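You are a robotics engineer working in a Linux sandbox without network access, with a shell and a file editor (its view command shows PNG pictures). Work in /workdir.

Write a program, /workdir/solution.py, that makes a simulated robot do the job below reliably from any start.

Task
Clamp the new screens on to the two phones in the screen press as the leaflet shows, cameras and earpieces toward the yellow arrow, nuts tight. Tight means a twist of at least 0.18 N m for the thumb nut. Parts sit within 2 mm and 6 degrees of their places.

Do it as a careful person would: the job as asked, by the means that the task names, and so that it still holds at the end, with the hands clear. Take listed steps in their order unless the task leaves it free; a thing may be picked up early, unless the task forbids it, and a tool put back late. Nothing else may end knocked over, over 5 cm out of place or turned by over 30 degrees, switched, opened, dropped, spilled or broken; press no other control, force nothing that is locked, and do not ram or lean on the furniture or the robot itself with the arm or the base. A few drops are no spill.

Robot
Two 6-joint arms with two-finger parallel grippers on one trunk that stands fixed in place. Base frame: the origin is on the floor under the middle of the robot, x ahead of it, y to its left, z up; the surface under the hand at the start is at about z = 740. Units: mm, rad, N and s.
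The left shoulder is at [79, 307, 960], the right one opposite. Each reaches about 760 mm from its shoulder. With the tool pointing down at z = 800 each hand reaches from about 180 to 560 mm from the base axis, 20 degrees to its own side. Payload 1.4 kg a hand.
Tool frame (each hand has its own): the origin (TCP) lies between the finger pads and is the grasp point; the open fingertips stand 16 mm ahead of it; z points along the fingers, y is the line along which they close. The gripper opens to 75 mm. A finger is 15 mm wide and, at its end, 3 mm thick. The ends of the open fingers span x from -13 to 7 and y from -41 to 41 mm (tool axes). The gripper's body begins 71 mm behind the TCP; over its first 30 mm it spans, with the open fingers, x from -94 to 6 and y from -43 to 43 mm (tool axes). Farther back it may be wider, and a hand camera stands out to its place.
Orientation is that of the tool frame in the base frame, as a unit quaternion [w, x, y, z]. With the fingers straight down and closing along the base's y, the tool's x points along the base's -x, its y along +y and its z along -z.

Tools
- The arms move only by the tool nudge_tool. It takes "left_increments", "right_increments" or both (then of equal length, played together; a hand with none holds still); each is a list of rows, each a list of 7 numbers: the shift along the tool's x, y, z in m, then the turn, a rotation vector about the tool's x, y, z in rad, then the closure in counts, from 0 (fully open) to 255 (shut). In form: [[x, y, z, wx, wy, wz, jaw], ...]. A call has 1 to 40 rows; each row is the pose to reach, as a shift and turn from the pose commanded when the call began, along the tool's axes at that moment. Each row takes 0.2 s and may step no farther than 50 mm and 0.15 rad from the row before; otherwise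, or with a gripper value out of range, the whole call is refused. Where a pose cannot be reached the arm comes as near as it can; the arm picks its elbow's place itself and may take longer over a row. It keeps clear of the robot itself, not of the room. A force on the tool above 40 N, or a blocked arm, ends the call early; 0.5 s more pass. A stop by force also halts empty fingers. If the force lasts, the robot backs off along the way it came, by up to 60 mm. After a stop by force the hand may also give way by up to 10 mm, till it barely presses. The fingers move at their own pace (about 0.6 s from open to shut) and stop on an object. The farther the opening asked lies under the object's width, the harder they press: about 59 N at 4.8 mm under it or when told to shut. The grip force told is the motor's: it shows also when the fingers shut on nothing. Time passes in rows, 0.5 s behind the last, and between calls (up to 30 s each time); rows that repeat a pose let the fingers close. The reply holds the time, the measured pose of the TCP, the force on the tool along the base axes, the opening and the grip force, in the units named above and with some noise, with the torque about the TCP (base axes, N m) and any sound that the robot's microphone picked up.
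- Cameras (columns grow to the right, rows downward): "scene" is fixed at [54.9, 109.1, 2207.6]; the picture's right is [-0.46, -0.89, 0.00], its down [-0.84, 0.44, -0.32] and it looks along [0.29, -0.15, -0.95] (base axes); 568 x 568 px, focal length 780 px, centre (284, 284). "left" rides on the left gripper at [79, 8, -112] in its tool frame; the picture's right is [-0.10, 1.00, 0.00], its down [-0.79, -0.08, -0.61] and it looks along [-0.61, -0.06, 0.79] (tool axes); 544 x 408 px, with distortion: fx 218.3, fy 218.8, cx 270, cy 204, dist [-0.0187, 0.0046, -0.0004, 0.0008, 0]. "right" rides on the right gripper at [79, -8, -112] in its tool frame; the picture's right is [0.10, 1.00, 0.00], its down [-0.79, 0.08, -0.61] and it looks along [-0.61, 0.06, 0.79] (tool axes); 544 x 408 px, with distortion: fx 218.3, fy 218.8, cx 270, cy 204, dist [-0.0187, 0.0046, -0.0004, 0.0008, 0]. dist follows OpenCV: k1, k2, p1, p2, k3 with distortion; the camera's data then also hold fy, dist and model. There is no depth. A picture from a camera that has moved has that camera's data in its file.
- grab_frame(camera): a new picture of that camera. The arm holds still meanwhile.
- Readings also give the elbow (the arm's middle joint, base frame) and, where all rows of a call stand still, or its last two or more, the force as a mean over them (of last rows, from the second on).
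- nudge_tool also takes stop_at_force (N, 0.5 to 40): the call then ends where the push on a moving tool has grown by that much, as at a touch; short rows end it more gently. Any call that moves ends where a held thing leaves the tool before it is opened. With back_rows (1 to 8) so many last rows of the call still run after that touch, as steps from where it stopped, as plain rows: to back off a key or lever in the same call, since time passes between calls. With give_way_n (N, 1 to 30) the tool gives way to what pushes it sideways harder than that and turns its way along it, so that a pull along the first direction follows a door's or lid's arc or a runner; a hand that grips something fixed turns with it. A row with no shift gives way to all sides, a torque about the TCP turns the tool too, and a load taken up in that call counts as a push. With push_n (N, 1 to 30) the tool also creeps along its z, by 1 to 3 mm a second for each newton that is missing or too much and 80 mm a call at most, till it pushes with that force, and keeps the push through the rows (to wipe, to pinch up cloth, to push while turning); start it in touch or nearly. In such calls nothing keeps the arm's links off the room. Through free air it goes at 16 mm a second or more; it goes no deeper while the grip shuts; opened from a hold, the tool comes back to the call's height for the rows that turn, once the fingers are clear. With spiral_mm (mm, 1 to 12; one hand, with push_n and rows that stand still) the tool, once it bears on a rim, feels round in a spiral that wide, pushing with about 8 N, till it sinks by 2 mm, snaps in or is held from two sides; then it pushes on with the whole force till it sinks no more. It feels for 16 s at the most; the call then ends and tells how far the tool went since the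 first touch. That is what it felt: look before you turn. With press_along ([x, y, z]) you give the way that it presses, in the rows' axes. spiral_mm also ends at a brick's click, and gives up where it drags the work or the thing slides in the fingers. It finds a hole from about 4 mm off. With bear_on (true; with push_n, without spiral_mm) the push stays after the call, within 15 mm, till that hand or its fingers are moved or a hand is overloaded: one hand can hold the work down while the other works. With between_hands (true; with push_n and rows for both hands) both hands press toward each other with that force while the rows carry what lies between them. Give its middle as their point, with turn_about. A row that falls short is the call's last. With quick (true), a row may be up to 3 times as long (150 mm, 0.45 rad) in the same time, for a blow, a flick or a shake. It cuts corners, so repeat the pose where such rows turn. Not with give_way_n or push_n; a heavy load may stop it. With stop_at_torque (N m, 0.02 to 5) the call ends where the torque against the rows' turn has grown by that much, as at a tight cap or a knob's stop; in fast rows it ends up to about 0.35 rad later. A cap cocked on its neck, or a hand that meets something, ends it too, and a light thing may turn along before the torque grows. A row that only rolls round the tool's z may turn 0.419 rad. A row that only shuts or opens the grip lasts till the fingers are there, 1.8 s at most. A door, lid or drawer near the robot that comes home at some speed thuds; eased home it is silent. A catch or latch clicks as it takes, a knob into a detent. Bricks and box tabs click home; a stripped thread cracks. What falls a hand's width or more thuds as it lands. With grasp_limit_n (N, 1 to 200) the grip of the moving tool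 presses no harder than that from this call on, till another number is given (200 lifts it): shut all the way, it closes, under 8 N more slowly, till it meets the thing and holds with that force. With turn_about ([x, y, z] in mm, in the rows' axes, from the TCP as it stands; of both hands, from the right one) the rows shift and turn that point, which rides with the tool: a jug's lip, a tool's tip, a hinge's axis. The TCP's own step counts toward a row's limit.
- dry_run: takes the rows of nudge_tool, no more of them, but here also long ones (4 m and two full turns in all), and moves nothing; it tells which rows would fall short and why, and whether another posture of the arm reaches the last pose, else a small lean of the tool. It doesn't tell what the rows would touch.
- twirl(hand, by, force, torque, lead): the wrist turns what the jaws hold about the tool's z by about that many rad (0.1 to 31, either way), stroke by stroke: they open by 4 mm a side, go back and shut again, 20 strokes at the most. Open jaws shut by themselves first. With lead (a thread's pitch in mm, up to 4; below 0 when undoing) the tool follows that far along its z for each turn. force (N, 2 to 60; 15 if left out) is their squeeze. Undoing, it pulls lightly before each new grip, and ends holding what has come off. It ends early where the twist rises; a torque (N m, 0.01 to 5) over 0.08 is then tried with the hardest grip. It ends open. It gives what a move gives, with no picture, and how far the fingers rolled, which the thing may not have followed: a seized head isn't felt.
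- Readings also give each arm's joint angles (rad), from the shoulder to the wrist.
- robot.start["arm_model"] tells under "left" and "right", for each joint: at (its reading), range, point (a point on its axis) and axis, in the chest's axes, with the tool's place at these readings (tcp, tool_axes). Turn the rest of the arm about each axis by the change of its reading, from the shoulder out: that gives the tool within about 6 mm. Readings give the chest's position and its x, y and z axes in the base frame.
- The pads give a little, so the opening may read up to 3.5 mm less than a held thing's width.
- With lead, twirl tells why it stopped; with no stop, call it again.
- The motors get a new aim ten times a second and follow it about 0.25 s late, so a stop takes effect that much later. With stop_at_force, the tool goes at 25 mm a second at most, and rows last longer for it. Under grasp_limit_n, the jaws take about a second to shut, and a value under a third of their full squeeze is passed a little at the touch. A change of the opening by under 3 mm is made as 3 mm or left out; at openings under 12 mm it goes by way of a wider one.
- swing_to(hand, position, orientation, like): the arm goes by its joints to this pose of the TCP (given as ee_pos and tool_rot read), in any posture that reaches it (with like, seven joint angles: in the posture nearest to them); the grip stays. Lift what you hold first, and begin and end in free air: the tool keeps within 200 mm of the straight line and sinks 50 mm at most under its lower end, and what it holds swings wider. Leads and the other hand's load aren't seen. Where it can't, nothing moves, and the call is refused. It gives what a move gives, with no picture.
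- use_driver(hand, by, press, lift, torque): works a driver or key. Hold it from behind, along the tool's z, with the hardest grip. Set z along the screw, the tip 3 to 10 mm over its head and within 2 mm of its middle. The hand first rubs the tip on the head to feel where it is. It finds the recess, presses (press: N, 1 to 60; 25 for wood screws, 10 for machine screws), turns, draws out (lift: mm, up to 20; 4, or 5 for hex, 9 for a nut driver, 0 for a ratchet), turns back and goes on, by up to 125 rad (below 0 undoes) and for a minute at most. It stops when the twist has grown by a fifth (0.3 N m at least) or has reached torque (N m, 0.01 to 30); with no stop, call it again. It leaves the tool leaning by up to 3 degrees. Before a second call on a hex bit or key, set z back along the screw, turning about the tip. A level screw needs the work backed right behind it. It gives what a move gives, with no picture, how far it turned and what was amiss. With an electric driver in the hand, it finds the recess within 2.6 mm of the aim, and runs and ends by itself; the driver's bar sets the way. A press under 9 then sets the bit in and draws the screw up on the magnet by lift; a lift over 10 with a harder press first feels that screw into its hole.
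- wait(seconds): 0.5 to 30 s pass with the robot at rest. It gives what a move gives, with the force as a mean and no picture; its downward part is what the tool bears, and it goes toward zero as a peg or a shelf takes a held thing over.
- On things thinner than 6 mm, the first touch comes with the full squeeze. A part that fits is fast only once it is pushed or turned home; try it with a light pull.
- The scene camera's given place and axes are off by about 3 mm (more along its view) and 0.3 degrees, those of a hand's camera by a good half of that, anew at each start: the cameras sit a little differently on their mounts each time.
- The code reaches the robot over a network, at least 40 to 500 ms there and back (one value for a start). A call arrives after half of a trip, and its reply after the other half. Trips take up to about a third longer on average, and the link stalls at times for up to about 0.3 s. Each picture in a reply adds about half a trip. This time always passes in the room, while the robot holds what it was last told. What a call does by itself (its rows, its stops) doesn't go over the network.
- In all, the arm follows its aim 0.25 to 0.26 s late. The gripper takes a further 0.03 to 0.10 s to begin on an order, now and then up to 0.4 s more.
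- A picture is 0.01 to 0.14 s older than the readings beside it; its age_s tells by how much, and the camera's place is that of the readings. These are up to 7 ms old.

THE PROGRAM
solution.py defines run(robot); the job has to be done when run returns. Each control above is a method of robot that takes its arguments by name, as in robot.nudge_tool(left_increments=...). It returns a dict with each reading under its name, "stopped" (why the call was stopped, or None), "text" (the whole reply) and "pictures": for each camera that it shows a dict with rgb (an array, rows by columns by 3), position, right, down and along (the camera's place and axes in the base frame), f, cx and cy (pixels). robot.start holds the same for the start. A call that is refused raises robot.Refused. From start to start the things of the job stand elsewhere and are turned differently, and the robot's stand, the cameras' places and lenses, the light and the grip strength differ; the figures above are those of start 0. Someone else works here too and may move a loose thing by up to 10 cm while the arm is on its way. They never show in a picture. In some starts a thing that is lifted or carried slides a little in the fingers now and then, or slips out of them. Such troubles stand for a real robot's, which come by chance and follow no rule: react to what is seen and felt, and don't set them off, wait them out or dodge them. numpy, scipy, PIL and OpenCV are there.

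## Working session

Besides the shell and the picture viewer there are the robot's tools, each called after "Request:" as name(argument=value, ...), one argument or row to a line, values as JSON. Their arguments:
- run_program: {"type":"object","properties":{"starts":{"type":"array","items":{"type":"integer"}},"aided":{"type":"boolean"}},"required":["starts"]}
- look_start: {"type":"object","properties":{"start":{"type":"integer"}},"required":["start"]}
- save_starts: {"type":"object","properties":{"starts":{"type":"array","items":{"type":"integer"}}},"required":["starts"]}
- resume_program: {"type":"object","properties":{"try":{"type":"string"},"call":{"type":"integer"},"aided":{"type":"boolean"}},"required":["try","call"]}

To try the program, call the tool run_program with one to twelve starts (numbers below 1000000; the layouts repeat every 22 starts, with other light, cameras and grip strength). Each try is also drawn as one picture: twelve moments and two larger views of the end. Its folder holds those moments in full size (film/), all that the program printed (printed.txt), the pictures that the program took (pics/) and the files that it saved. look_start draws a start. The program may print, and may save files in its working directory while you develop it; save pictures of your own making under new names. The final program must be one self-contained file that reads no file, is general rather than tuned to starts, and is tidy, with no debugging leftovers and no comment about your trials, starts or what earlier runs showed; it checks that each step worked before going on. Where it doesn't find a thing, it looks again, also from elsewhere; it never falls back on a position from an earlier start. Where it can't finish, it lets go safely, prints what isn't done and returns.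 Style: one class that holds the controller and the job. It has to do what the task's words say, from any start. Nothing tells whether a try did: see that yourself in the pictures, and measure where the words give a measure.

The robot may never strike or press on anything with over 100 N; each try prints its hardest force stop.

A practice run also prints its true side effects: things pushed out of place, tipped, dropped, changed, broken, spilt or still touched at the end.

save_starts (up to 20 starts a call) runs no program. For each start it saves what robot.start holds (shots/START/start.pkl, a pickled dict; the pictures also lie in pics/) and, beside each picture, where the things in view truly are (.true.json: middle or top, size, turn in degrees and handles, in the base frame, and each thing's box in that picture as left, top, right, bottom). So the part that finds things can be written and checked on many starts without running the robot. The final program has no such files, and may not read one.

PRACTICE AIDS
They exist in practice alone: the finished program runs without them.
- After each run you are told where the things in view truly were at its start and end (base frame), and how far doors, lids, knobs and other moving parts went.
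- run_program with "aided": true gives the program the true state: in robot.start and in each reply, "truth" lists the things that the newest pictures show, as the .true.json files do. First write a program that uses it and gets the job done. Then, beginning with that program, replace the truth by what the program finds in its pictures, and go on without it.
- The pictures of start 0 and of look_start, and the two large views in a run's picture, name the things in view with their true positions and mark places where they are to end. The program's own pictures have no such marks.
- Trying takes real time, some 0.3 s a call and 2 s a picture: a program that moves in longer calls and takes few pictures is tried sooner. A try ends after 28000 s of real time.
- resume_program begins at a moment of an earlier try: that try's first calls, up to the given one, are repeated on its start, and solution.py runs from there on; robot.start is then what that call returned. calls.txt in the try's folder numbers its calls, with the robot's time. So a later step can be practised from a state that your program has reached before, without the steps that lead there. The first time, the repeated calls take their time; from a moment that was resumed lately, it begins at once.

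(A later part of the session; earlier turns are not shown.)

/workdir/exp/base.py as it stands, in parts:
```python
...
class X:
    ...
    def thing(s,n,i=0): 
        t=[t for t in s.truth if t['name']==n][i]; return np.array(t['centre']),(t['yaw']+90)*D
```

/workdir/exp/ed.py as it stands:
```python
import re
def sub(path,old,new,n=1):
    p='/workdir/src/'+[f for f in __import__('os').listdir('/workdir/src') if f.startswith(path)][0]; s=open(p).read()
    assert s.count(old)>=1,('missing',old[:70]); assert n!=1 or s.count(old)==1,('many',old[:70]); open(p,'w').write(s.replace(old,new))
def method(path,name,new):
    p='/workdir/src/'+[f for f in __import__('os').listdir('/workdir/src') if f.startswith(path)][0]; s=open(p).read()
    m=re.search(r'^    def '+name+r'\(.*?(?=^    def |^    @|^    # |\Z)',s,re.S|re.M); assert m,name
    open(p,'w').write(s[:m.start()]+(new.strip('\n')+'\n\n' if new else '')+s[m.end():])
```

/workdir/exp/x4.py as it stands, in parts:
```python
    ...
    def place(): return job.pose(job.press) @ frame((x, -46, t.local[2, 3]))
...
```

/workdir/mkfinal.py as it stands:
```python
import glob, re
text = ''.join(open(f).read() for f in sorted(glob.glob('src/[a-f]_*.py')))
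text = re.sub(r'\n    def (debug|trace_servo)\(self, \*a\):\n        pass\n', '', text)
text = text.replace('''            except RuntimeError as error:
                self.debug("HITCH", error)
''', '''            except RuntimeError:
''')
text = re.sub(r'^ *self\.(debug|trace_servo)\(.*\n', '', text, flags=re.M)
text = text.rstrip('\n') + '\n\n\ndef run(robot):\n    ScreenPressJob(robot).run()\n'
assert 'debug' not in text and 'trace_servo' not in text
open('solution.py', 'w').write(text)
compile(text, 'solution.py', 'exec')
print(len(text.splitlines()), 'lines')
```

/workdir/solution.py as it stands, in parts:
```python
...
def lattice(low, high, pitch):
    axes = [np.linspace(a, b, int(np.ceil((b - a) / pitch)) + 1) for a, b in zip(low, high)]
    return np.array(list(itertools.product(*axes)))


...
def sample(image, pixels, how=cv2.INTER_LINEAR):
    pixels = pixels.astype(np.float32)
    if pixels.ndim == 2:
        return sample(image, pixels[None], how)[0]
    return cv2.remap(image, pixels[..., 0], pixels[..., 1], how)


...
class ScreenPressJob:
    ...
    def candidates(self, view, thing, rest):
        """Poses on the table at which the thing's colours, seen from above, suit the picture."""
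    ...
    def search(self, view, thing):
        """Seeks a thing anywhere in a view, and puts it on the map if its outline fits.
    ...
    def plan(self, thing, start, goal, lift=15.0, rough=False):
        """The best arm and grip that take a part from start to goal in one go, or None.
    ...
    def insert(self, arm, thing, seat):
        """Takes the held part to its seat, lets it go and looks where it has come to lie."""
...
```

View /workdir/v/a.png

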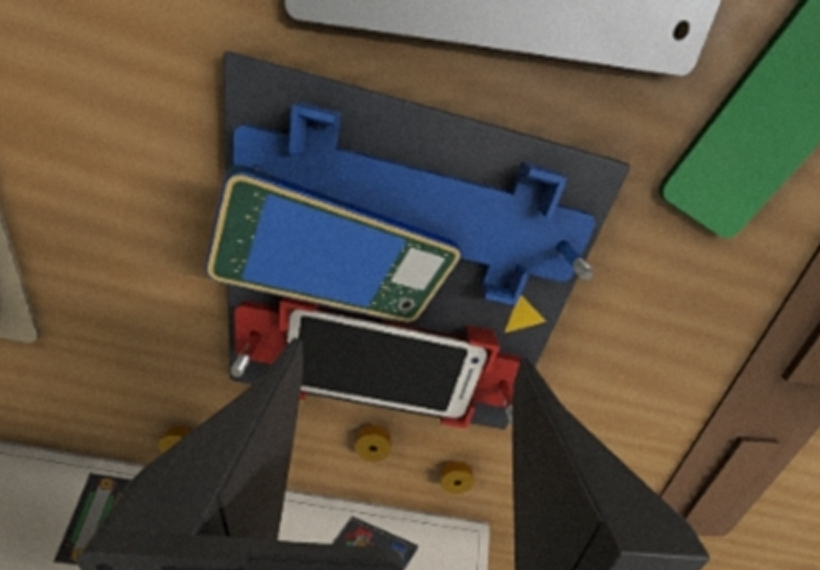

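```bash
cd /workdir && grep -n '.\{121,\}' src/[a-f]_*.py | grep -v "self.debug" | sed 's|src/||'
```

```text
a_head.py:160:    """Points and directions of a piece's rim toward the eye, of its other rim, and of the lines where its walls turn away."""
a_head.py:221:# The block under each phone and screen, and its share of the mat; both are made higher, so that no finger is set on them.
a_head.py:237:FINGER_POINTS = np.vstack([lattice((-7.3 - 0.68 * (16 - z), 0, z), (7, np.interp(-z, (-16, 11, 48), (2.8, 7.6, 23)), z), 6)
b_map.py:34:        white_screen, self.black_screen = [self.add_thing("screen", screen_shape(c), c, RISER) for c in ("white", "black")]
c_see.py:52:            points = apply(camera @ pose, np.r_[piece.corners, piece.points, piece.points - (0, 0, piece.top - piece.bottom)])
c_see.py:93:            noise = np.select([crease, rim], [2.5 if thin or thing is self.press else 1.2, 1 + 2 * np.maximum(wall - 0.2, 0)], 1.5)
c_see.py:101:        return SimpleNamespace(**{name: np.concatenate(values) for name, values in zip(names, zip(*rows))}), np.mean(shown)
c_see.py:198:            if other and other.quality > 0.7 and other.strain < 20 and other.share > 0.4 and other.clarity > fit.clarity + 0.03:
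c_see.py:204:        """Refits the known things that are in view. If one seems to have moved, the arm's readings are doubted first."""
c_see.py:338:            yield [(pose, spread(6, 6, 0.3, 0.2, 0.2, 4)) for pose in self.candidates(view, thing, thing.rest) if possible(pose)]
c_see.py:348:                guesses += [guess for guess in poses if rest in low or not self.fits_at(thing, self.pose(self.table) @ guess[0])]
c_see.py:352:        """The share of a thing's pixels that have the right colour, and how much of its colour spills over its outline."""
c_see.py:355:        bounds = np.array([limits(colour)] + [limits(owner is thing and piece.colour or colour) for owner, piece, _ in order])
c_see.py:397:                    thing.tumbled = thing.kind in self.TUMBLES and (abs(roll) > 0.37 or level < 0.97 * (thing.kind == "nut"))
c_see.py:398:                    best = max(best, (self.credit(view, thing, fit), fit, guess, thing.tumbled), key=lambda trial: trial[0])
d_move.py:107:        """How far the hand may sink from this pose on a way across. A load is carried low, so that it can't fall far."""
e_job.py:4:        """Seeks the things in a view. The table, and so the room up to the wall on the right, reaches a little past each."""
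e_job.py:56:            slot, beside = (project(view.picture, apply(pose, lattice((51, y, 2.7), (54, y + 8, 2.7), 0.5) * (end, end, 1)))
e_job.py:60:            marks.append(np.log((sample(view.light, slot).mean() + 0.003) / (sample(view.light, beside).mean() + 0.003)))
e_job.py:97:        lines = [np.linspace(apply(tool, (0, 0, 14)) + (0, 0, 9), apply(raised(tool, up), CAMERA), 30) for up in (0, 45)]
e_job.py:171:        for yaws in ((0,),) if thing.kind == "nut" else ((0, 180), (25, -25, 155, 205), (60, -60, 120, -120), (90, -90)):
e_job.py:207:        """The plans that allow a fallen part to be turned this far toward upright, each with the part's attitude after that."""
e_job.py:211:            if tipped[2, 2] > start[2, 2] - 0.01 and (tipped @ plan.grip)[2, 2] < -np.cos(steepest) and (plan.square or not turn):
e_job.py:228:                cost = plan.cost + 2 * (turns[0] - turn) + (10 * (1 + place[0, 2]) if is_round else 30 * (1 - place[2, 2]))
e_job.py:241:        """The ways to reach over a thing and set the shut fingertips behind one of its sides; the hand rights itself as it pulls."""
e_job.py:248:        for side, bank, depth, yaw in itertools.product((1, -1), np.array([0, 25, 35, 42, 50]) * DEG, (0.7, 0.5), (0, np.pi)):
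e_job.py:249:            yield SimpleNamespace(grip=grip(bank), end=grip(0.4 * bank), opening=0, force=0, side=side, cost=bank - 12 * depth)
e_job.py:256:            yield SimpleNamespace(grip=grip, end=grip, opening=75, force=5, side=0, cost=10 + 20 * abs(along) + abs(lean) / 10)
e_job.py:259:        """The least room that the hand has in a drag. To press, it is sent well below the thing, and its wrist gives."""
e_job.py:266:        return room if room < 0 else min(room, *[self.clearance(pose, thing, stance.opening) - stance.force for pose in way])
e_job.py:273:        for gap, angle, length in [*itertools.product((20, 8), angles, (50, 70, 30)), *itertools.product([1], angles, (25, 45))]:
e_job.py:295:        """Looks at a thing that is about to be gripped, and takes it off the map if it has gone. A nut may just be hidden."""
e_job.py:407:            self.drive(arm, [self.aim(arm, blend(tool, end(), share)) for share in shares], down + np.outer(shares, way / norm(way)))
f_nut.py:78:            nut.tight = self.reply["stopped"] and nut.local[2, 3] < BAR_TOP + 1.5 and self.nip_up(nut, plan, plan.first - turned)
f_nut.py:155:        """Fingers that lift a screen may catch the phone under it, so that is sought and seated anew once it lies bare."""
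f_nut.py:183:            relay = cost > 50 and self.plan(thing, start, start, rough=True) and self.plan_relay(thing, goal, lift, cost - 12)
f_nut.py:223:            near, far = sorted((nut for nut in self.nuts if nut.local[1, 3] * side > 0), key=lambda nut: nut.local[0, 3])
```

```bash
cd /workdir && python3 mkfinal.py && cp solution.py /tmp/before.py && python3 - <<'E'
import sys,glob,re
# (text that identifies the line, text before which it is broken, extra indent or None to align with the open bracket)
def find(key):
    for f in sorted(glob.glob('src/[a-f]_*.py')):
        L=open(f).read().split('\n')
        for i,l in enumerate(L):
            if len(l)>120 and key in l and 'self.debug' not in l: return f,L,i
    raise KeyError(key)
def opener(head):
    st=[]
    for k,c in enumerate(head):
        if c in '([{': st.append(k)
        elif c in ')]}': st.pop()
    return st[-1]+1 if st else None
def wrap(at):
    f,L,i=find(at); l=L[i]; k=l.rindex(at); head,tail=l[:k].rstrip(),l[k:]; ind=len(l)-len(l.lstrip())
    if l.lstrip().startswith('"""'): new=[head,' '*ind+tail]
    elif l.startswith('#'): new=[head,'# '+tail]
    elif opener(head): new=[head,' '*opener(head)+tail]
    elif l.lstrip().startswith('if '): new=[' '*ind+'if ('+head.lstrip()[3:],' '*(ind+8)+tail[:-1]+'):']
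    else:
        e=l.index(' = ')+3; new=[head[:e]+'('+head[e:],' '*(e+1)+tail+')']
    L[i:i+1]=new; open(f,'w').write('\n'.join(L))
for at in ['and of the lines where','both are made higher','(7, np.interp(-z','for c in ("white", "black")','piece.points - (0, 0, piece.top - piece.bottom)])',
  '[2.5 if thin','and other.clarity','If one seems to have moved','for pose in self.candidates(view, thing, thing.rest)','if rest in low or','and how much of its colour','for owner, piece, _ in order])',
  'and (abs(roll) > 0.37','key=lambda trial','A load is carried low','The table, and so','lattice((51, y','/ (sample(view.light, beside)','for up in (0, 45)','(90, -90)):',"each with the part's",
  'and (plan.square or','the hand rights itself','(0.7, 0.5), (0, np.pi)','cost=bank -','cost=10 + 20','To press, it is sent','for pose in way])','*itertools.product([1]','A nut may just','down + np.outer',
  'and self.nip_up','so that is sought','and self.plan_relay','key=lambda nut']: wrap(at)
sys.path.insert(0,'exp')
from ed import *
sub('c','''        return SimpleNamespace(**{name: np.concatenate(values) for name, values in zip(names, zip(*rows))}), np.mean(shown)''','''        return (SimpleNamespace(**{name: np.concatenate(values) for name, values in zip(names, zip(*rows))}),
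                np.mean(shown))''')
sub('e','''                cost = plan.cost + 2 * (turns[0] - turn) + (10 * (1 + place[0, 2]) if is_round else 30 * (1 - place[2, 2]))''','''                cost = (plan.cost + 2 * (turns[0] - turn)
                        + (10 * (1 + place[0, 2]) if is_round else 30 * (1 - place[2, 2])))''')
E
python3 mkfinal.py; awk 'length>120' solution.py; python3 - <<'E'
import ast,re,collections
def d(p):
    t=ast.parse(open(p).read())
    for n in ast.walk(t):
        if isinstance(n,ast.Constant) and isinstance(n.value,str): n.value=' '.join(n.value.split())
    return ast.dump(t)
print('same',d('/tmp/before.py')==d('/workdir/solution.py'))
s=open('/workdir/solution.py').read(); t=ast.parse(s)
words=collections.Counter(re.findall(r'\w+',s))
print('unused',[n.name for n in ast.walk(t) if isinstance(n,ast.FunctionDef) and words[n.name]<2],[n.id for n in ast.walk(t) if isinstance(n,ast.Name) and isinstance(n.ctx,ast.Store) and words[n.id]<2])
for f in ast.walk(t):
    if isinstance(f,ast.FunctionDef):
        st={n.id for n in ast.walk(f) if isinstance(n,ast.Name) and isinstance(n.ctx,ast.Store)}|{a.arg for a in f.args.args}; ld={n.id for n in ast.walk(f) if isinstance(n,ast.Name) and isinstance(n.ctx,ast.Load)}
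        u=st-ld-{'_','self'}
        if u: print(f.name,u)
print([l for l in s.splitlines() if re.search(r'truth|open\(|debug|\btrial\b|pickle|start \d',l)])
E
diff /tmp/before.py solution.py | grep '^>' | cut -c3-
```

```text
1828 lines
1865 lines
same True
unused ['__init__'] []
candidates {'score'}
['                               key=lambda trial: trial[0])']
    """Points and directions of a piece's rim toward the eye, of its other rim,
    and of the lines where its walls turn away."""
# The block under each phone and screen, and its share of the mat;
# both are made higher, so that no finger is set on them.
FINGER_POINTS = np.vstack([lattice((-7.3 - 0.68 * (16 - z), 0, z),
                                   (7, np.interp(-z, (-16, 11, 48), (2.8, 7.6, 23)), z), 6)
        white_screen, self.black_screen = [self.add_thing("screen", screen_shape(c), c, RISER)
                                           for c in ("white", "black")]
            points = apply(camera @ pose, np.r_[piece.corners, piece.points,
                                                piece.points - (0, 0, piece.top - piece.bottom)])
            noise = np.select([crease, rim],
                              [2.5 if thin or thing is self.press else 1.2, 1 + 2 * np.maximum(wall - 0.2, 0)], 1.5)
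        return (SimpleNamespace(**{name: np.concatenate(values) for name, values in zip(names, zip(*rows))}),
                np.mean(shown))
            if (other and other.quality > 0.7 and other.strain < 20 and other.share > 0.4
                    and other.clarity > fit.clarity + 0.03):
        """Refits the known things that are in view.
        If one seems to have moved, the arm's readings are doubted first."""
            yield [(pose, spread(6, 6, 0.3, 0.2, 0.2, 4))
                   for pose in self.candidates(view, thing, thing.rest) if possible(pose)]
                guesses += [guess for guess in poses
                            if rest in low or not self.fits_at(thing, self.pose(self.table) @ guess[0])]
        """The share of a thing's pixels that have the right colour,
        and how much of its colour spills over its outline."""
        bounds = np.array([limits(colour)] + [limits(owner is thing and piece.colour or colour)
                                              for owner, piece, _ in order])
                    thing.tumbled = (thing.kind in self.TUMBLES
                                     and (abs(roll) > 0.37 or level < 0.97 * (thing.kind == "nut")))
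                    best = max(best, (self.credit(view, thing, fit), fit, guess, thing.tumbled),
                               key=lambda trial: trial[0])
        """How far the hand may sink from this pose on a way across.
        A load is carried low, so that it can't fall far."""
        """Seeks the things in a view.
        The table, and so the room up to the wall on the right, reaches a little past each."""
            slot, beside = (project(view.picture, apply(pose,
                                                        lattice((51, y, 2.7), (54, y + 8, 2.7), 0.5) * (end, end, 1)))
            marks.append(np.log((sample(view.light, slot).mean() + 0.003)
                                / (sample(view.light, beside).mean() + 0.003)))
        lines = [np.linspace(apply(tool, (0, 0, 14)) + (0, 0, 9), apply(raised(tool, up), CAMERA), 30)
                 for up in (0, 45)]
        for yaws in ((0,),) if thing.kind == "nut" else ((0, 180), (25, -25, 155, 205), (60, -60, 120, -120),
                                                         (90, -90)):
        """The plans that allow a fallen part to be turned this far toward upright,
        each with the part's attitude after that."""
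            if (tipped[2, 2] > start[2, 2] - 0.01 and (tipped @ plan.grip)[2, 2] < -np.cos(steepest)
                    and (plan.square or not turn)):
                cost = (plan.cost + 2 * (turns[0] - turn)
                        + (10 * (1 + place[0, 2]) if is_round else 30 * (1 - place[2, 2])))
        """The ways to reach over a thing and set the shut fingertips behind one of its sides;
        the hand rights itself as it pulls."""
        for side, bank, depth, yaw in itertools.product((1, -1), np.array([0, 25, 35, 42, 50]) * DEG,
                                                        (0.7, 0.5), (0, np.pi)):
            yield SimpleNamespace(grip=grip(bank), end=grip(0.4 * bank), opening=0, force=0, side=side,
                                  cost=bank - 12 * depth)
            yield SimpleNamespace(grip=grip, end=grip, opening=75, force=5, side=0,
                                  cost=10 + 20 * abs(along) + abs(lean) / 10)
        """The least room that the hand has in a drag.
        To press, it is sent well below the thing, and its wrist gives."""
        return room if room < 0 else min(room, *[self.clearance(pose, thing, stance.opening) - stance.force
                                                 for pose in way])
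        for gap, angle, length in [*itertools.product((20, 8), angles, (50, 70, 30)),
                                   *itertools.product([1], angles, (25, 45))]:
        """Looks at a thing that is about to be gripped, and takes it off the map if it has gone.
        A nut may just be hidden."""
            self.drive(arm, [self.aim(arm, blend(tool, end(), share)) for share in shares],
                       down + np.outer(shares, way / norm(way)))
            nut.tight = (self.reply["stopped"] and nut.local[2, 3] < BAR_TOP + 1.5
                         and self.nip_up(nut, plan, plan.first - turned))
        """Fingers that lift a screen may catch the phone under it,
        so that is sought and seated anew once it lies bare."""
            relay = (cost > 50 and self.plan(thing, start, start, rough=True)
                     and self.plan_relay(thing, goal, lift, cost - 12))
            near, far = sorted((nut for nut in self.nuts if nut.local[1, 3] * side > 0),
                               key=lambda nut: nut.local[0, 3])
```

```bash
cd /workdir && sed -i 's/key=lambda trial: trial\[0\]/key=lambda entry: entry[0]/' src/c_see.py && python3 mkfinal.py && python3 -c "import solution" && cp -r src src_056
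```

```text
1865 lines
```

Request:
run_program(
  starts=[155,156,157,158,159,160,161,162,163,164,165,166],
)

```text
start 155: the program ran to its end; ended at 1884 s after 733 calls; force stops 0; side effects: none; picture: runs/056_start155/film.png
truly, at the start (base frame, mm): screen press middle [402.0, -222.0, 777.0], turned -108.0 degrees; blue phone mould middle [486.0, -87.0, 756.0], turned -103.0 degrees; screenless blue phone middle [365.0, 64.0, 760.0], turned -109.0 degrees; black phone screen middle [509.0, 14.0, 758.0], turned -109.0 degrees; pressure pad middle [320.0, -35.0, 749.0], turned 78.0 degrees; pressure bar middle [199.0, -189.0, 751.0], turned -14.0 degrees; red phone mould middle [381.0, -387.0, 756.0], turned -105.0 degrees; screenless red phone middle [183.0, -513.0, 760.0], turned -93.0 degrees; white phone screen middle [335.0, -520.0, 758.0], turned -93.0 degrees; pressure pad middle [212.0, -352.0, 749.0], turned 71.0 degrees; pressure bar middle [263.0, -197.0, 751.0], turned -15.0 degrees; thumb nut middle [563.0, -258.0, 754.0], turned -25.0 degrees; thumb nut middle [601.0, -141.0, 754.0], turned 163.0 degrees; thumb nut middle [615.0, -438.0, 754.0], turned 153.0 degrees; thumb nut middle [521.0, -473.0, 754.0], turned -90.0 degrees; brown parts mat middle [437.0, 39.0, 751.0], turned -109.0 degrees
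truly, at the end (base frame, mm): screen press middle [402.0, -222.0, 777.0], turned -108.0 degrees; blue phone mould middle [416.0, -179.0, 770.0], turned -108.0 degrees; screenless blue phone middle [415.0, -179.0, 771.0], turned -108.0 degrees; black phone screen middle [415.0, -179.0, 776.0], turned -108.0 degrees; pressure pad middle [415.0, -178.0, 780.0], turned 72.0 degrees; pressure bar middle [388.0, -266.0, 789.0], turned -108.0 degrees; red phone mould middle [388.0, -266.0, 770.0], turned -108.0 degrees; screenless red phone middle [388.0, -266.0, 771.0], turned -108.0 degrees; white phone screen middle [387.0, -266.0, 776.0], turned -108.0 degrees; pressure pad middle [388.0, -266.0, 780.0], turned 72.0 degrees; pressure bar middle [416.0, -178.0, 789.0], turned -108.0 degrees; thumb nut middle [492.0, -203.0, 802.0], turned 131.0 degrees; thumb nut middle [340.0, -154.0, 802.0], turned 145.0 degrees; thumb nut middle [464.0, -290.0, 802.0], turned 77.0 degrees; thumb nut middle [312.0, -242.0, 802.0], turned 161.0 degrees; beige parts mat middle [259.0, -516.0, 751.0], turned -93.0 degrees
truly, parts that move: return box inner wall turns from 90 (shut) to 0 (open) degrees: 0 at the start, 0 to 0 on the way, 0 at the end
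Both screens are clamped on, and all four nuts are tight.

start 156: the program ran to its end; ended at 1725 s after 673 calls; force stops 0; side effects: none; picture: runs/056_start156/film.png
truly, at the start (base frame, mm): screen press middle [411.0, -141.0, 778.0], turned -94.0 degrees; blue phone mould middle [449.0, 20.0, 758.0], turned -94.0 degrees; screenless blue phone middle [284.0, 141.0, 761.0], turned -84.0 degrees; black phone screen middle [435.0, 158.0, 759.0], turned -84.0 degrees; pressure pad middle [274.0, 29.0, 751.0], turned -93.0 degrees; pressure bar middle [206.0, -111.0, 752.0], turned -7.0 degrees; red phone mould middle [436.0, -286.0, 758.0], turned -91.0 degrees; screenless red phone middle [300.0, -415.0, 761.0], turned -96.0 degrees; white phone screen middle [452.0, -431.0, 759.0], turned -96.0 degrees; pressure pad middle [263.0, -320.0, 751.0], turned -93.0 degrees; pressure bar middle [266.0, -136.0, 752.0], turned -3.0 degrees; thumb nut middle [558.0, -65.0, 755.0], turned -65.0 degrees; thumb nut middle [564.0, -147.0, 755.0], turned -59.0 degrees; thumb nut middle [645.0, 123.0, 755.0], turned 75.0 degrees; thumb nut middle [549.0, -222.0, 755.0], turned -84.0 degrees; green cable box middle [312.0, 324.0, 759.0], turned -95.0 degrees
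truly, at the end (base frame, mm): screen press middle [411.0, -141.0, 778.0], turned -94.0 degrees; blue phone mould middle [414.0, -95.0, 772.0], turned -94.0 degrees; screenless blue phone middle [414.0, -95.0, 772.0], turned -94.0 degrees; black phone screen middle [415.0, -95.0, 777.0], turned -94.0 degrees; pressure pad middle [414.0, -95.0, 782.0], turned -94.0 degrees; pressure bar middle [414.0, -95.0, 790.0], turned -94.0 degrees; red phone mould middle [407.0, -188.0, 772.0], turned -94.0 degrees; screenless red phone middle [407.0, -188.0, 772.0], turned -95.0 degrees; white phone screen middle [407.0, -188.0, 777.0], turned -95.0 degrees; pressure pad middle [407.0, -187.0, 782.0], turned -94.0 degrees; pressure bar middle [408.0, -187.0, 790.0], turned -95.0 degrees; thumb nut middle [494.0, -102.0, 803.0], turned -133.0 degrees; thumb nut middle [328.0, -181.0, 803.0], turned 9.0 degrees; thumb nut middle [335.0, -90.0, 803.0], turned 62.0 degrees; thumb nut middle [487.0, -193.0, 803.0], turned 107.0 degrees; return box right front ear middle [298.0, 424.0, 749.0], turned to 0.0 degrees (shut 90.0, open 0.0)
truly, parts that move: return box right front ear turns from 90 (shut) to 0 (open) degrees: 0 at the start, 0 to 0 on the way, 0 at the end; return box right side turns from 90 (shut) to 0 (open) degrees: 0 at the start, 0 to 0 on the way, 0 at the end; return box inner wall turns from 90 (shut) to 0 (open) degrees: 0 at the start, 0 to 0 on the way, 0 at the end
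Both screens are clamped on, and all four nuts are tight.

start 157: the program ran to its end; ended at 1974 s after 755 calls; force stops 0; side effects: none; picture: runs/056_start157/film.png
truly, at the start (base frame, mm): screen press middle [451.0, -200.0, 768.0], turned -102.0 degrees; blue phone mould middle [542.0, -54.0, 747.0], turned -114.0 degrees; screenless blue phone middle [463.0, 112.0, 751.0], turned -104.0 degrees; black phone screen middle [610.0, 74.0, 749.0], turned -104.0 degrees; pressure pad middle [339.0, -16.0, 740.0], turned -80.0 degrees; pressure bar middle [256.0, -164.0, 742.0], turned -11.0 degrees; red phone mould middle [461.0, -355.0, 747.0], turned -96.0 degrees; screenless red phone middle [256.0, -436.0, 751.0], turned -103.0 degrees; white phone screen middle [404.0, -469.0, 749.0], turned -103.0 degrees; pressure pad middle [252.0, -325.0, 740.0], turned -108.0 degrees; pressure bar middle [311.0, -172.0, 742.0], turned -8.0 degrees; thumb nut middle [606.0, -213.0, 745.0], turned 142.0 degrees; thumb nut middle [596.0, -343.0, 745.0], turned -91.0 degrees; thumb nut middle [584.0, -288.0, 745.0], turned -136.0 degrees; thumb nut middle [541.0, -468.0, 745.0], turned -62.0 degrees; beige parts mat middle [330.0, -452.0, 742.0], turned -103.0 degrees
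truly, at the end (base frame, mm): screen press middle [451.0, -200.0, 768.0], turned -102.0 degrees; blue phone mould middle [460.0, -155.0, 761.0], turned -102.0 degrees; screenless blue phone middle [461.0, -155.0, 762.0], turned -102.0 degrees; black phone screen middle [460.0, -155.0, 766.0], turned -102.0 degrees; pressure pad middle [461.0, -155.0, 771.0], turned -102.0 degrees; pressure bar middle [442.0, -246.0, 779.0], turned -102.0 degrees; red phone mould middle [442.0, -246.0, 761.0], turned -102.0 degrees; screenless red phone middle [442.0, -246.0, 762.0], turned -102.0 degrees; white phone screen middle [442.0, -245.0, 766.0], turned -102.0 degrees; pressure pad middle [442.0, -246.0, 771.0], turned -102.0 degrees; pressure bar middle [460.0, -156.0, 780.0], turned -102.0 degrees; thumb nut middle [539.0, -172.0, 792.0], turned 66.0 degrees; thumb nut middle [520.0, -262.0, 792.0], turned -159.0 degrees; thumb nut middle [383.0, -139.0, 793.0], turned -26.0 degrees; thumb nut middle [363.0, -228.0, 793.0], turned -178.0 degrees; beige parts mat middle [330.0, -452.0, 742.0], turned -103.0 degrees
truly, parts that move: return box inner wall turns from 90 (shut) to 0 (open) degrees: 0 at the start, 0 to 0 on the way, 0 at the end
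Trying again: stopped in row 19 (right hand): the held thing left the tool; the commanded pose is now the measured one.
Trying again: stopped in row 11 (right hand): the held thing left the tool; the commanded pose is now the measured one.
Both screens are clamped on, and all four nuts are tight.

start 158: the program ran to its end; ended at 1826 s after 731 calls; force stops 0; side effects: none; picture: runs/056_start158/film.png
truly, at the start (base frame, mm): screen press middle [469.0, -188.0, 768.0], turned -101.0 degrees; blue phone mould middle [526.0, -34.0, 747.0], turned -93.0 degrees; screenless blue phone middle [388.0, 105.0, 751.0], turned -100.0 degrees; black phone screen middle [538.0, 80.0, 749.0], turned -100.0 degrees; pressure pad middle [337.0, 4.0, 740.0], turned -105.0 degrees; pressure bar middle [270.0, -147.0, 742.0], turned -7.0 degrees; red phone mould middle [501.0, -352.0, 747.0], turned -103.0 degrees; screenless red phone middle [271.0, -449.0, 751.0], turned -99.0 degrees; white phone screen middle [421.0, -472.0, 749.0], turned -99.0 degrees; pressure pad middle [328.0, -321.0, 740.0], turned -110.0 degrees; pressure bar middle [333.0, -147.0, 742.0], turned -9.0 degrees; thumb nut middle [637.0, -148.0, 745.0], turned -87.0 degrees; thumb nut middle [664.0, -58.0, 745.0], turned -23.0 degrees; thumb nut middle [617.0, -199.0, 745.0], turned -71.0 degrees; thumb nut middle [604.0, -468.0, 745.0], turned -17.0 degrees; beige parts mat middle [346.0, -461.0, 742.0], turned -99.0 degrees
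truly, at the end (base frame, mm): screen press middle [469.0, -188.0, 768.0], turned -101.0 degrees; blue phone mould middle [477.0, -143.0, 761.0], turned -101.0 degrees; screenless blue phone middle [477.0, -142.0, 762.0], turned -101.0 degrees; black phone screen middle [477.0, -143.0, 766.0], turned -101.0 degrees; pressure pad middle [477.0, -142.0, 771.0], turned -101.0 degrees; pressure bar middle [460.0, -232.0, 780.0], turned -101.0 degrees; red phone mould middle [460.0, -233.0, 761.0], turned -101.0 degrees; screenless red phone middle [460.0, -233.0, 762.0], turned -101.0 degrees; white phone screen middle [460.0, -233.0, 766.0], turned -101.0 degrees; pressure pad middle [460.0, -233.0, 771.0], turned -101.0 degrees; pressure bar middle [477.0, -143.0, 780.0], turned -101.0 degrees; thumb nut middle [556.0, -158.0, 793.0], turned -179.0 degrees; thumb nut middle [399.0, -127.0, 793.0], turned -52.0 degrees; thumb nut middle [539.0, -248.0, 793.0], turned -163.0 degrees; thumb nut middle [382.0, -218.0, 793.0], turned -33.0 degrees; beige parts mat middle [346.0, -461.0, 742.0], turned -99.0 degrees
truly, parts that move: return box inner wall turns from 90 (shut) to 0 (open) degrees: 0 at the start, 0 to 0 on the way, 0 at the end; return box right front ear turns from 90 (shut) to 0 (open) degrees: 0 at the start, 0 to 0 on the way, 0 at the end
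Trying again: the nut is not where it was.
Both screens are clamped on, and all four nuts are tight.

start 159: the program ran to its end; ended at 2097 s after 873 calls; force stops 0; side effects: none; picture: runs/056_start159/film.png
truly, at the start (base frame, mm): screen press middle [494.0, -185.0, 764.0], turned -102.0 degrees; blue phone mould middle [552.0, -34.0, 743.0], turned -97.0 degrees; screenless blue phone middle [423.0, 151.0, 747.0], turned -108.0 degrees; black phone screen middle [567.0, 104.0, 745.0], turned -108.0 degrees; pressure pad middle [378.0, 1.0, 736.0], turned -96.0 degrees; pressure bar middle [283.0, -152.0, 737.0], turned -19.0 degrees; red phone mould middle [478.0, -358.0, 743.0], turned -108.0 degrees; screenless red phone middle [281.0, -423.0, 747.0], turned -103.0 degrees; white phone screen middle [429.0, -457.0, 745.0], turned -103.0 degrees; pressure pad middle [306.0, -318.0, 736.0], turned -109.0 degrees; pressure bar middle [349.0, -158.0, 737.0], turned -14.0 degrees; thumb nut middle [682.0, -111.0, 740.0], turned -114.0 degrees; thumb nut middle [643.0, -191.0, 740.0], turned -109.0 degrees; thumb nut middle [645.0, -477.0, 740.0], turned 106.0 degrees; thumb nut middle [620.0, -370.0, 740.0], turned 126.0 degrees; beige parts mat middle [355.0, -440.0, 738.0], turned -103.0 degrees
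truly, at the end (base frame, mm): screen press middle [494.0, -185.0, 764.0], turned -102.0 degrees; blue phone mould middle [503.0, -141.0, 757.0], turned -102.0 degrees; screenless blue phone middle [503.0, -141.0, 758.0], turned -102.0 degrees; black phone screen middle [503.0, -141.0, 762.0], turned -102.0 degrees; pressure pad middle [503.0, -141.0, 767.0], turned -102.0 degrees; pressure bar middle [484.0, -230.0, 775.0], turned -102.0 degrees; red phone mould middle [484.0, -230.0, 757.0], turned -102.0 degrees; screenless red phone middle [483.0, -230.0, 758.0], turned -102.0 degrees; white phone screen middle [484.0, -230.0, 762.0], turned -102.0 degrees; pressure pad middle [484.0, -230.0, 767.0], turned -103.0 degrees; pressure bar middle [503.0, -140.0, 775.0], turned -102.0 degrees; thumb nut middle [425.0, -124.0, 788.0], turned -153.0 degrees; thumb nut middle [582.0, -157.0, 788.0], turned 178.0 degrees; thumb nut middle [406.0, -214.0, 788.0], turned 106.0 degrees; thumb nut middle [562.0, -247.0, 788.0], turned 53.0 degrees; beige parts mat middle [355.0, -440.0, 738.0], turned -103.0 degrees
truly, parts that move: return box right front ear turns from 90 (shut) to 0 (open) degrees: 0 at the start, 0 to 0 on the way, 0 at the end
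Trying again: the bar is not where it was.
Both screens are clamped on, and all four nuts are tight.

start 160: the program ran to its end; ended at 1874 s after 702 calls; force stops 0; side effects: none; picture: runs/056_start160/film.png
truly, at the start (base frame, mm): screen press middle [420.0, -162.0, 774.0], turned -8.0 degrees; blue phone mould middle [502.0, -5.0, 753.0], turned -96.0 degrees; screenless blue phone middle [417.0, 127.0, 757.0], turned -90.0 degrees; black phone screen middle [569.0, 128.0, 755.0], turned -90.0 degrees; pressure pad middle [314.0, 19.0, 746.0], turned -112.0 degrees; pressure bar middle [203.0, -136.0, 747.0], turned -1.0 degrees; red phone mould middle [419.0, -314.0, 753.0], turned -99.0 degrees; screenless red phone middle [247.0, -412.0, 757.0], turned -98.0 degrees; white phone screen middle [398.0, -434.0, 755.0], turned -98.0 degrees; pressure pad middle [221.0, -281.0, 746.0], turned -98.0 degrees; pressure bar middle [291.0, -128.0, 747.0], turned -1.0 degrees; thumb nut middle [579.0, -104.0, 750.0], turned -106.0 degrees; thumb nut middle [547.0, -174.0, 750.0], turned -90.0 degrees; thumb nut middle [560.0, -322.0, 750.0], turned -163.0 degrees; thumb nut middle [439.0, -530.0, 750.0], turned 34.0 degrees; beige parts mat middle [322.0, -423.0, 748.0], turned -98.0 degrees
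truly, at the end (base frame, mm): screen press middle [420.0, -163.0, 774.0], turned -8.0 degrees; blue phone mould middle [374.0, -156.0, 767.0], turned -8.0 degrees; screenless blue phone middle [373.0, -157.0, 767.0], turned -8.0 degrees; black phone screen middle [373.0, -156.0, 772.0], turned -8.0 degrees; pressure pad middle [465.0, -170.0, 777.0], turned 172.0 degrees; pressure bar middle [374.0, -156.0, 785.0], turned -8.0 degrees; red phone mould middle [465.0, -170.0, 767.0], turned -8.0 degrees; screenless red phone middle [465.0, -170.0, 767.0], turned -8.0 degrees; white phone screen middle [465.0, -170.0, 772.0], turned -8.0 degrees; pressure pad middle [374.0, -156.0, 777.0], turned -8.0 degrees; pressure bar middle [465.0, -169.0, 785.0], turned -8.0 degrees; thumb nut middle [477.0, -90.0, 798.0], turned -112.0 degrees; thumb nut middle [386.0, -77.0, 798.0], turned 176.0 degrees; thumb nut middle [454.0, -248.0, 798.0], turned 164.0 degrees; thumb nut middle [363.0, -235.0, 798.0], turned 101.0 degrees; beige parts mat middle [322.0, -423.0, 748.0], turned -98.0 degrees
truly, parts that move: return box right front ear turns from 90 (shut) to 0 (open) degrees: 0 at the start, 0 to 0 on the way, 0 at the end; return box inner wall turns from 90 (shut) to 0 (open) degrees: 0 at the start, 0 to 0 on the way, 0 at the end; return box right side turns from 90 (shut) to 0 (open) degrees: 0 at the start, 0 to 0 on the way, 0 at the end; return box front wall turns from 90 (shut) to 0 (open) degrees: -0 at the start, -0 to -0 on the way, -0 at the end
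Both screens are clamped on, and all four nuts are tight.

start 161: the program ran to its end; ended at 1814 s after 708 calls; force stops 0; side effects: none; picture: runs/056_start161/film.png
truly, at the start (base frame, mm): screen press middle [397.0, -122.0, 772.0], turned -99.0 degrees; blue phone mould middle [510.0, 240.0, 751.0], turned 78.0 degrees; screenless blue phone middle [321.0, 164.0, 755.0], turned -99.0 degrees; black phone screen middle [471.0, 140.0, 753.0], turned -99.0 degrees; pressure pad middle [399.0, 30.0, 744.0], turned 88.0 degrees; pressure bar middle [214.0, -50.0, 746.0], turned -11.0 degrees; red phone mould middle [410.0, -269.0, 751.0], turned -98.0 degrees; screenless red phone middle [231.0, -418.0, 755.0], turned -87.0 degrees; white phone screen middle [383.0, -409.0, 753.0], turned -87.0 degrees; pressure pad middle [241.0, -247.0, 744.0], turned -99.0 degrees; pressure bar middle [265.0, -81.0, 746.0], turned -10.0 degrees; thumb nut middle [573.0, -141.0, 749.0], turned -93.0 degrees; thumb nut middle [520.0, 14.0, 749.0], turned 2.0 degrees; thumb nut middle [542.0, -219.0, 749.0], turned -146.0 degrees; thumb nut middle [527.0, -332.0, 749.0], turned 163.0 degrees; green cable box middle [351.0, 342.0, 753.0], turned -102.0 degrees
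truly, at the end (base frame, mm): screen press middle [397.0, -122.0, 772.0], turned -99.0 degrees; blue phone mould middle [404.0, -76.0, 765.0], turned 81.0 degrees; screenless blue phone middle [405.0, -75.0, 766.0], turned -99.0 degrees; black phone screen middle [404.0, -75.0, 771.0], turned -99.0 degrees; pressure pad middle [405.0, -75.0, 775.0], turned 81.0 degrees; pressure bar middle [390.0, -167.0, 784.0], turned -99.0 degrees; red phone mould middle [389.0, -167.0, 765.0], turned -99.0 degrees; screenless red phone middle [389.0, -167.0, 766.0], turned -99.0 degrees; white phone screen middle [390.0, -167.0, 771.0], turned -99.0 degrees; pressure pad middle [390.0, -166.0, 775.0], turned -99.0 degrees; pressure bar middle [404.0, -77.0, 784.0], turned -99.0 degrees; thumb nut middle [484.0, -89.0, 797.0], turned 167.0 degrees; thumb nut middle [326.0, -64.0, 797.0], turned -105.0 degrees; thumb nut middle [469.0, -180.0, 797.0], turned 29.0 degrees; thumb nut middle [311.0, -154.0, 797.0], turned 51.0 degrees; beige parts mat middle [307.0, -413.0, 746.0], turned -87.0 degrees
truly, parts that move: return box right front ear turns from 90 (shut) to 0 (open) degrees: 0 at the start, 0 to 0 on the way, 0 at the end
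Both screens are clamped on, and all four nuts are tight.

start 162: the program ran to its end; ended at 1961 s after 809 calls; force stops 0; side effects: none; picture: runs/056_start162/film.png
truly, at the start (base frame, mm): screen press middle [485.0, -144.0, 780.0], turned -105.0 degrees; blue phone mould middle [553.0, 13.0, 760.0], turned -104.0 degrees; screenless blue phone middle [459.0, 165.0, 763.0], turned -106.0 degrees; black phone screen middle [605.0, 122.0, 761.0], turned -106.0 degrees; pressure pad middle [382.0, 58.0, 753.0], turned -101.0 degrees; pressure bar middle [293.0, -101.0, 754.0], turned -10.0 degrees; red phone mould middle [487.0, -297.0, 760.0], turned -104.0 degrees; screenless red phone middle [304.0, -424.0, 763.0], turned -102.0 degrees; white phone screen middle [453.0, -456.0, 761.0], turned -102.0 degrees; pressure pad middle [312.0, -292.0, 753.0], turned -102.0 degrees; pressure bar middle [347.0, -101.0, 754.0], turned -14.0 degrees; thumb nut middle [681.0, -38.0, 757.0], turned 97.0 degrees; thumb nut middle [649.0, -168.0, 757.0], turned -122.0 degrees; thumb nut middle [614.0, -404.0, 757.0], turned 4.0 degrees; thumb nut middle [613.0, -244.0, 757.0], turned -168.0 degrees; green cable box middle [476.0, 331.0, 761.0], turned -107.0 degrees
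truly, at the end (base frame, mm): screen press middle [485.0, -144.0, 780.0], turned -105.0 degrees; blue phone mould middle [497.0, -100.0, 774.0], turned -106.0 degrees; screenless blue phone middle [497.0, -99.0, 774.0], turned -106.0 degrees; black phone screen middle [497.0, -99.0, 779.0], turned -106.0 degrees; pressure pad middle [497.0, -99.0, 783.0], turned -105.0 degrees; pressure bar middle [473.0, -188.0, 792.0], turned -105.0 degrees; red phone mould middle [472.0, -189.0, 774.0], turned -106.0 degrees; screenless red phone middle [472.0, -189.0, 774.0], turned -106.0 degrees; white phone screen middle [473.0, -188.0, 779.0], turned -106.0 degrees; pressure pad middle [473.0, -188.0, 783.0], turned -106.0 degrees; pressure bar middle [497.0, -100.0, 792.0], turned -105.0 degrees; thumb nut middle [421.0, -78.0, 805.0], turned 88.0 degrees; thumb nut middle [575.0, -121.0, 805.0], turned 142.0 degrees; thumb nut middle [396.0, -167.0, 805.0], turned 2.0 degrees; thumb nut middle [550.0, -210.0, 805.0], turned 104.0 degrees; beige parts mat middle [378.0, -440.0, 755.0], turned -102.0 degrees
truly, parts that move: return box right front ear turns from 90 (shut) to 0 (open) degrees: 0 at the start, 0 to 0 on the way, 0 at the end
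Trying again: the pad is not where it was.
Both screens are clamped on, and all four nuts are tight.

start 163: the program ran to its end; ended at 2181 s after 747 calls; force stops 0; side effects: none; picture: runs/056_start163/film.png
truly, at the start (base frame, mm): screen press middle [449.0, -138.0, 777.0], turned -104.0 degrees; blue phone mould middle [510.0, 25.0, 757.0], turned -100.0 degrees; screenless blue phone middle [472.0, 181.0, 760.0], turned -90.0 degrees; black phone screen middle [624.0, 182.0, 758.0], turned -90.0 degrees; pressure pad middle [310.0, 60.0, 750.0], turned -105.0 degrees; pressure bar middle [244.0, -72.0, 751.0], turned -5.0 degrees; red phone mould middle [459.0, -287.0, 757.0], turned -100.0 degrees; screenless red phone middle [264.0, -426.0, 760.0], turned -84.0 degrees; white phone screen middle [415.0, -411.0, 758.0], turned -84.0 degrees; pressure pad middle [267.0, -260.0, 750.0], turned -90.0 degrees; pressure bar middle [303.0, -98.0, 751.0], turned -16.0 degrees; thumb nut middle [629.0, -57.0, 754.0], turned -123.0 degrees; thumb nut middle [583.0, -218.0, 754.0], turned -75.0 degrees; thumb nut middle [668.0, 31.0, 754.0], turned -40.0 degrees; thumb nut middle [615.0, -168.0, 754.0], turned 115.0 degrees; green cable box middle [409.0, 338.0, 758.0], turned -103.0 degrees
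truly, at the end (base frame, mm): screen press middle [449.0, -138.0, 777.0], turned -104.0 degrees; blue phone mould middle [459.0, -94.0, 771.0], turned -104.0 degrees; screenless blue phone middle [460.0, -94.0, 771.0], turned -104.0 degrees; black phone screen middle [459.0, -94.0, 776.0], turned -104.0 degrees; pressure pad middle [459.0, -93.0, 781.0], turned 76.0 degrees; pressure bar middle [459.0, -94.0, 789.0], turned -104.0 degrees; red phone mould middle [437.0, -183.0, 771.0], turned -104.0 degrees; screenless red phone middle [437.0, -183.0, 771.0], turned -104.0 degrees; white phone screen middle [437.0, -183.0, 776.0], turned -104.0 degrees; pressure pad middle [437.0, -183.0, 781.0], turned -104.0 degrees; pressure bar middle [437.0, -183.0, 789.0], turned -104.0 degrees; thumb nut middle [538.0, -113.0, 802.0], turned 104.0 degrees; thumb nut middle [515.0, -202.0, 802.0], turned -174.0 degrees; thumb nut middle [382.0, -75.0, 802.0], turned -122.0 degrees; thumb nut middle [360.0, -164.0, 802.0], turned 41.0 degrees; beige parts mat middle [339.0, -419.0, 752.0], turned -84.0 degrees
truly, parts that move: return box right front ear turns from 90 (shut) to 0 (open) degrees: 0 at the start, 0 to 0 on the way, 0 at the end
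Trying again: the blue mould is not where it was.
Both screens are clamped on, and all four nuts are tight.

start 164: the program ran to its end; ended at 2182 s after 790 calls; force stops 0; side effects: none; picture: runs/056_start164/film.png
truly, at the start (base frame, mm): screen press middle [490.0, -179.0, 769.0], turned -99.0 degrees; blue phone mould middle [549.0, -40.0, 749.0], turned -101.0 degrees; screenless blue phone middle [405.0, 99.0, 752.0], turned -102.0 degrees; black phone screen middle [554.0, 66.0, 750.0], turned -102.0 degrees; pressure pad middle [341.0, -4.0, 742.0], turned -99.0 degrees; pressure bar middle [274.0, -137.0, 743.0], turned -12.0 degrees; red phone mould middle [497.0, -348.0, 749.0], turned -100.0 degrees; screenless red phone middle [351.0, -430.0, 752.0], turned -111.0 degrees; white phone screen middle [492.0, -485.0, 750.0], turned -111.0 degrees; pressure pad middle [312.0, -306.0, 742.0], turned -94.0 degrees; pressure bar middle [338.0, -146.0, 743.0], turned -6.0 degrees; thumb nut middle [707.0, 100.0, 746.0], turned -164.0 degrees; thumb nut middle [670.0, 40.0, 746.0], turned 86.0 degrees; thumb nut middle [642.0, -164.0, 746.0], turned -99.0 degrees; thumb nut middle [628.0, -242.0, 746.0], turned -113.0 degrees; return box right front ear middle [446.0, 379.0, 740.0], turned to 0.0 degrees (shut 90.0, open 0.0)
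truly, at the end (base frame, mm): screen press middle [490.0, -179.0, 769.0], turned -99.0 degrees; blue phone mould middle [496.0, -134.0, 763.0], turned -99.0 degrees; screenless blue phone middle [496.0, -134.0, 763.0], turned -99.0 degrees; black phone screen middle [497.0, -134.0, 768.0], turned -99.0 degrees; pressure pad middle [496.0, -133.0, 772.0], turned -99.0 degrees; pressure bar middle [482.0, -224.0, 781.0], turned -99.0 degrees; red phone mould middle [482.0, -225.0, 763.0], turned -99.0 degrees; screenless red phone middle [481.0, -225.0, 763.0], turned -99.0 degrees; white phone screen middle [482.0, -225.0, 768.0], turned -99.0 degrees; pressure pad middle [481.0, -225.0, 772.0], turned -99.0 degrees; pressure bar middle [496.0, -134.0, 781.0], turned -99.0 degrees; thumb nut middle [418.0, -121.0, 794.0], turned 107.0 degrees; thumb nut middle [403.0, -212.0, 794.0], turned 21.0 degrees; thumb nut middle [576.0, -146.0, 794.0], turned -174.0 degrees; thumb nut middle [561.0, -237.0, 794.0], turned 158.0 degrees; beige parts mat middle [422.0, -457.0, 744.0], turned -111.0 degrees
truly, parts that move: return box right front ear turns from 90 (shut) to 0 (open) degrees: 0 at the start, 0 to 0 on the way, 0 at the end; return box inner wall turns from 90 (shut) to 0 (open) degrees: 0 at the start, 0 to 0 on the way, 0 at the end; return box right lid wing turns from 90 (shut) to 0 (open) degrees: 0 at the start, 0 to 0 on the way, 0 at the end
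Trying again: the black screen is not where it was.
Both screens are clamped on, and all four nuts are tight.

start 165: the program ran to its end; ended at 992 s after 424 calls; force stops 0; side effects: none; picture: runs/056_start165/film.png
truly, at the start (base frame, mm): screen press middle [421.0, -76.0, 776.0], turned -92.0 degrees; blue phone mould middle [460.0, 66.0, 755.0], turned -95.0 degrees; screenless blue phone middle [325.0, 194.0, 759.0], turned -90.0 degrees; black phone screen middle [477.0, 193.0, 757.0], turned -90.0 degrees; pressure pad middle [270.0, 80.0, 748.0], turned -100.0 degrees; pressure bar middle [226.0, -77.0, 750.0], turned -6.0 degrees; red phone mould middle [489.0, -231.0, 755.0], turned -90.0 degrees; screenless red phone middle [290.0, -339.0, 759.0], turned -96.0 degrees; white phone screen middle [441.0, -355.0, 757.0], turned -96.0 degrees; pressure pad middle [305.0, -232.0, 748.0], turned -98.0 degrees; pressure bar middle [278.0, -72.0, 750.0], turned -2.0 degrees; thumb nut middle [607.0, 146.0, 753.0], turned -71.0 degrees; thumb nut middle [583.0, -322.0, 753.0], turned 83.0 degrees; thumb nut middle [597.0, 6.0, 753.0], turned 161.0 degrees; thumb nut middle [606.0, -104.0, 753.0], turned 166.0 degrees; beige parts mat middle [366.0, -347.0, 750.0], turned -96.0 degrees
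truly, at the end (base frame, mm): screen press middle [421.0, -76.0, 776.0], turned -92.0 degrees; blue phone mould middle [422.0, -31.0, 769.0], turned -92.0 degrees; screenless blue phone middle [422.0, -31.0, 770.0], turned -91.0 degrees; black phone screen middle [422.0, -31.0, 775.0], turned -92.0 degrees; pressure pad middle [427.0, 17.0, 768.0], turned -92.0 degrees; pressure bar middle [226.0, -77.0, 750.0], turned -6.0 degrees; red phone mould middle [419.0, -123.0, 769.0], turned -92.0 degrees; screenless red phone middle [419.0, -123.0, 770.0], turned -92.0 degrees; white phone screen middle [419.0, -123.0, 775.0], turned -92.0 degrees; pressure pad middle [419.0, -123.0, 780.0], turned -92.0 degrees; pressure bar middle [278.0, -72.0, 750.0], turned -2.0 degrees; thumb nut middle [607.0, 146.0, 753.0], turned -71.0 degrees; thumb nut middle [583.0, -322.0, 753.0], turned 83.0 degrees; thumb nut middle [597.0, 6.0, 753.0], turned 161.0 degrees; thumb nut middle [606.0, -104.0, 753.0], turned 166.0 degrees; green cable box middle [314.0, 377.0, 757.0], turned -94.0 degrees
truly, parts that move: return box right front ear turns from 90 (shut) to 0 (open) degrees: 0 at the start, 0 to 0 on the way, 0 at the end
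Trying again: the blue mould is not where it was.
Trying again: stopped in row 13 (left hand): the held thing left the tool; the commanded pose is now the measured one.
Trying again: stopped in row 14 (right hand): the held thing left the tool; the commanded pose is now the measured one.
Trying again: the pad is not where it was.
Trying again: the pad is not where it was.
Trying again: the pad is not where it was.
Trying again: the pad is not where it was.
Trying again: the pad is not where it was.
Trying again: the pad is not where it was.
Trying again: the pad is not where it was.
Trying again: the pad is not where it was.
Trying again: the pad is not where it was.
Trying again: the right hand did not settle.
Trying again: the right hand did not settle.
Giving up: the right hand did not settle.
Not in place: pad, bar, bar, nut, nut, nut, nut
Nuts that are not tight: 4

start 166: the program ran to its end; ended at 1768 s after 707 calls; force stops 0; side effects: none; picture: runs/056_start166/film.png
truly, at the start (base frame, mm): screen press middle [392.0, -173.0, 768.0], turned -103.0 degrees; blue phone mould middle [459.0, -11.0, 747.0], turned -84.0 degrees; screenless blue phone middle [310.0, 146.0, 751.0], turned -93.0 degrees; black phone screen middle [462.0, 139.0, 749.0], turned -93.0 degrees; pressure pad middle [284.0, 39.0, 740.0], turned 84.0 degrees; pressure bar middle [193.0, -131.0, 741.0], turned -6.0 degrees; red phone mould middle [462.0, -357.0, 747.0], turned 78.0 degrees; screenless red phone middle [285.0, -445.0, 751.0], turned -95.0 degrees; white phone screen middle [436.0, -459.0, 749.0], turned -95.0 degrees; pressure pad middle [238.0, -308.0, 740.0], turned -100.0 degrees; pressure bar middle [254.0, -149.0, 741.0], turned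 -9.0 degrees; thumb nut middle [585.0, 91.0, 744.0], turned -99.0 degrees; thumb nut middle [573.0, -149.0, 744.0], turned 171.0 degrees; thumb nut middle [529.0, -211.0, 744.0], turned 148.0 degrees; thumb nut middle [531.0, -270.0, 744.0], turned -103.0 degrees; brown parts mat middle [386.0, 143.0, 742.0], turned -93.0 degrees
truly, at the end (base frame, mm): screen press middle [392.0, -173.0, 768.0], turned -103.0 degrees; blue phone mould middle [402.0, -128.0, 761.0], turned -103.0 degrees; screenless blue phone middle [402.0, -127.0, 762.0], turned -103.0 degrees; black phone screen middle [402.0, -128.0, 766.0], turned -103.0 degrees; pressure pad middle [402.0, -128.0, 771.0], turned 77.0 degrees; pressure bar middle [402.0, -127.0, 779.0], turned -103.0 degrees; red phone mould middle [382.0, -217.0, 761.0], turned 77.0 degrees; screenless red phone middle [382.0, -217.0, 762.0], turned -102.0 degrees; white phone screen middle [382.0, -217.0, 766.0], turned -103.0 degrees; pressure pad middle [382.0, -217.0, 771.0], turned -102.0 degrees; pressure bar middle [382.0, -218.0, 779.0], turned -103.0 degrees; thumb nut middle [324.0, -111.0, 792.0], turned -77.0 degrees; thumb nut middle [481.0, -145.0, 792.0], turned -106.0 degrees; thumb nut middle [304.0, -200.0, 792.0], turned 73.0 degrees; thumb nut middle [461.0, -235.0, 792.0], turned 105.0 degrees; beige parts mat middle [361.0, -452.0, 742.0], turned -95.0 degrees
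truly, parts that move: return box right front ear turns from 90 (shut) to 0 (open) degrees: 0 at the start, 0 to 0 on the way, 0 at the end; return box inner wall turns from 90 (shut) to 0 (open) degrees: 0 at the start, 0 to 0 on the way, 0 at the end
Both screens are clamped on, and all four nuts are tight.
```

```bash
cd /workdir && cp solution.py solution_056.py && python3 - <<'E'
import glob,cv2,numpy as np
F=sorted(glob.glob('runs/056_start165/pics/*.png'))[3:]
G=[int(l.split()[0]) for l in open('runs/056_start165/calls.txt') if 'grab' in l]
print(len(F),len(G))
idx=list(range(len(F)-66,len(F),6))+[len(F)-1]
ims=[]
for i in idx:
    im=cv2.imread(F[i])[:290,70:470].copy(); cv2.putText(im,f'c{G[i]}',(4,18),0,.6,(0,255,255),2); ims.append(im)
cv2.imwrite('v/a.png',np.vstack([np.hstack(ims[i:i+4]) for i in range(0,len(ims),4)]))
E
```

```text
174 174
```

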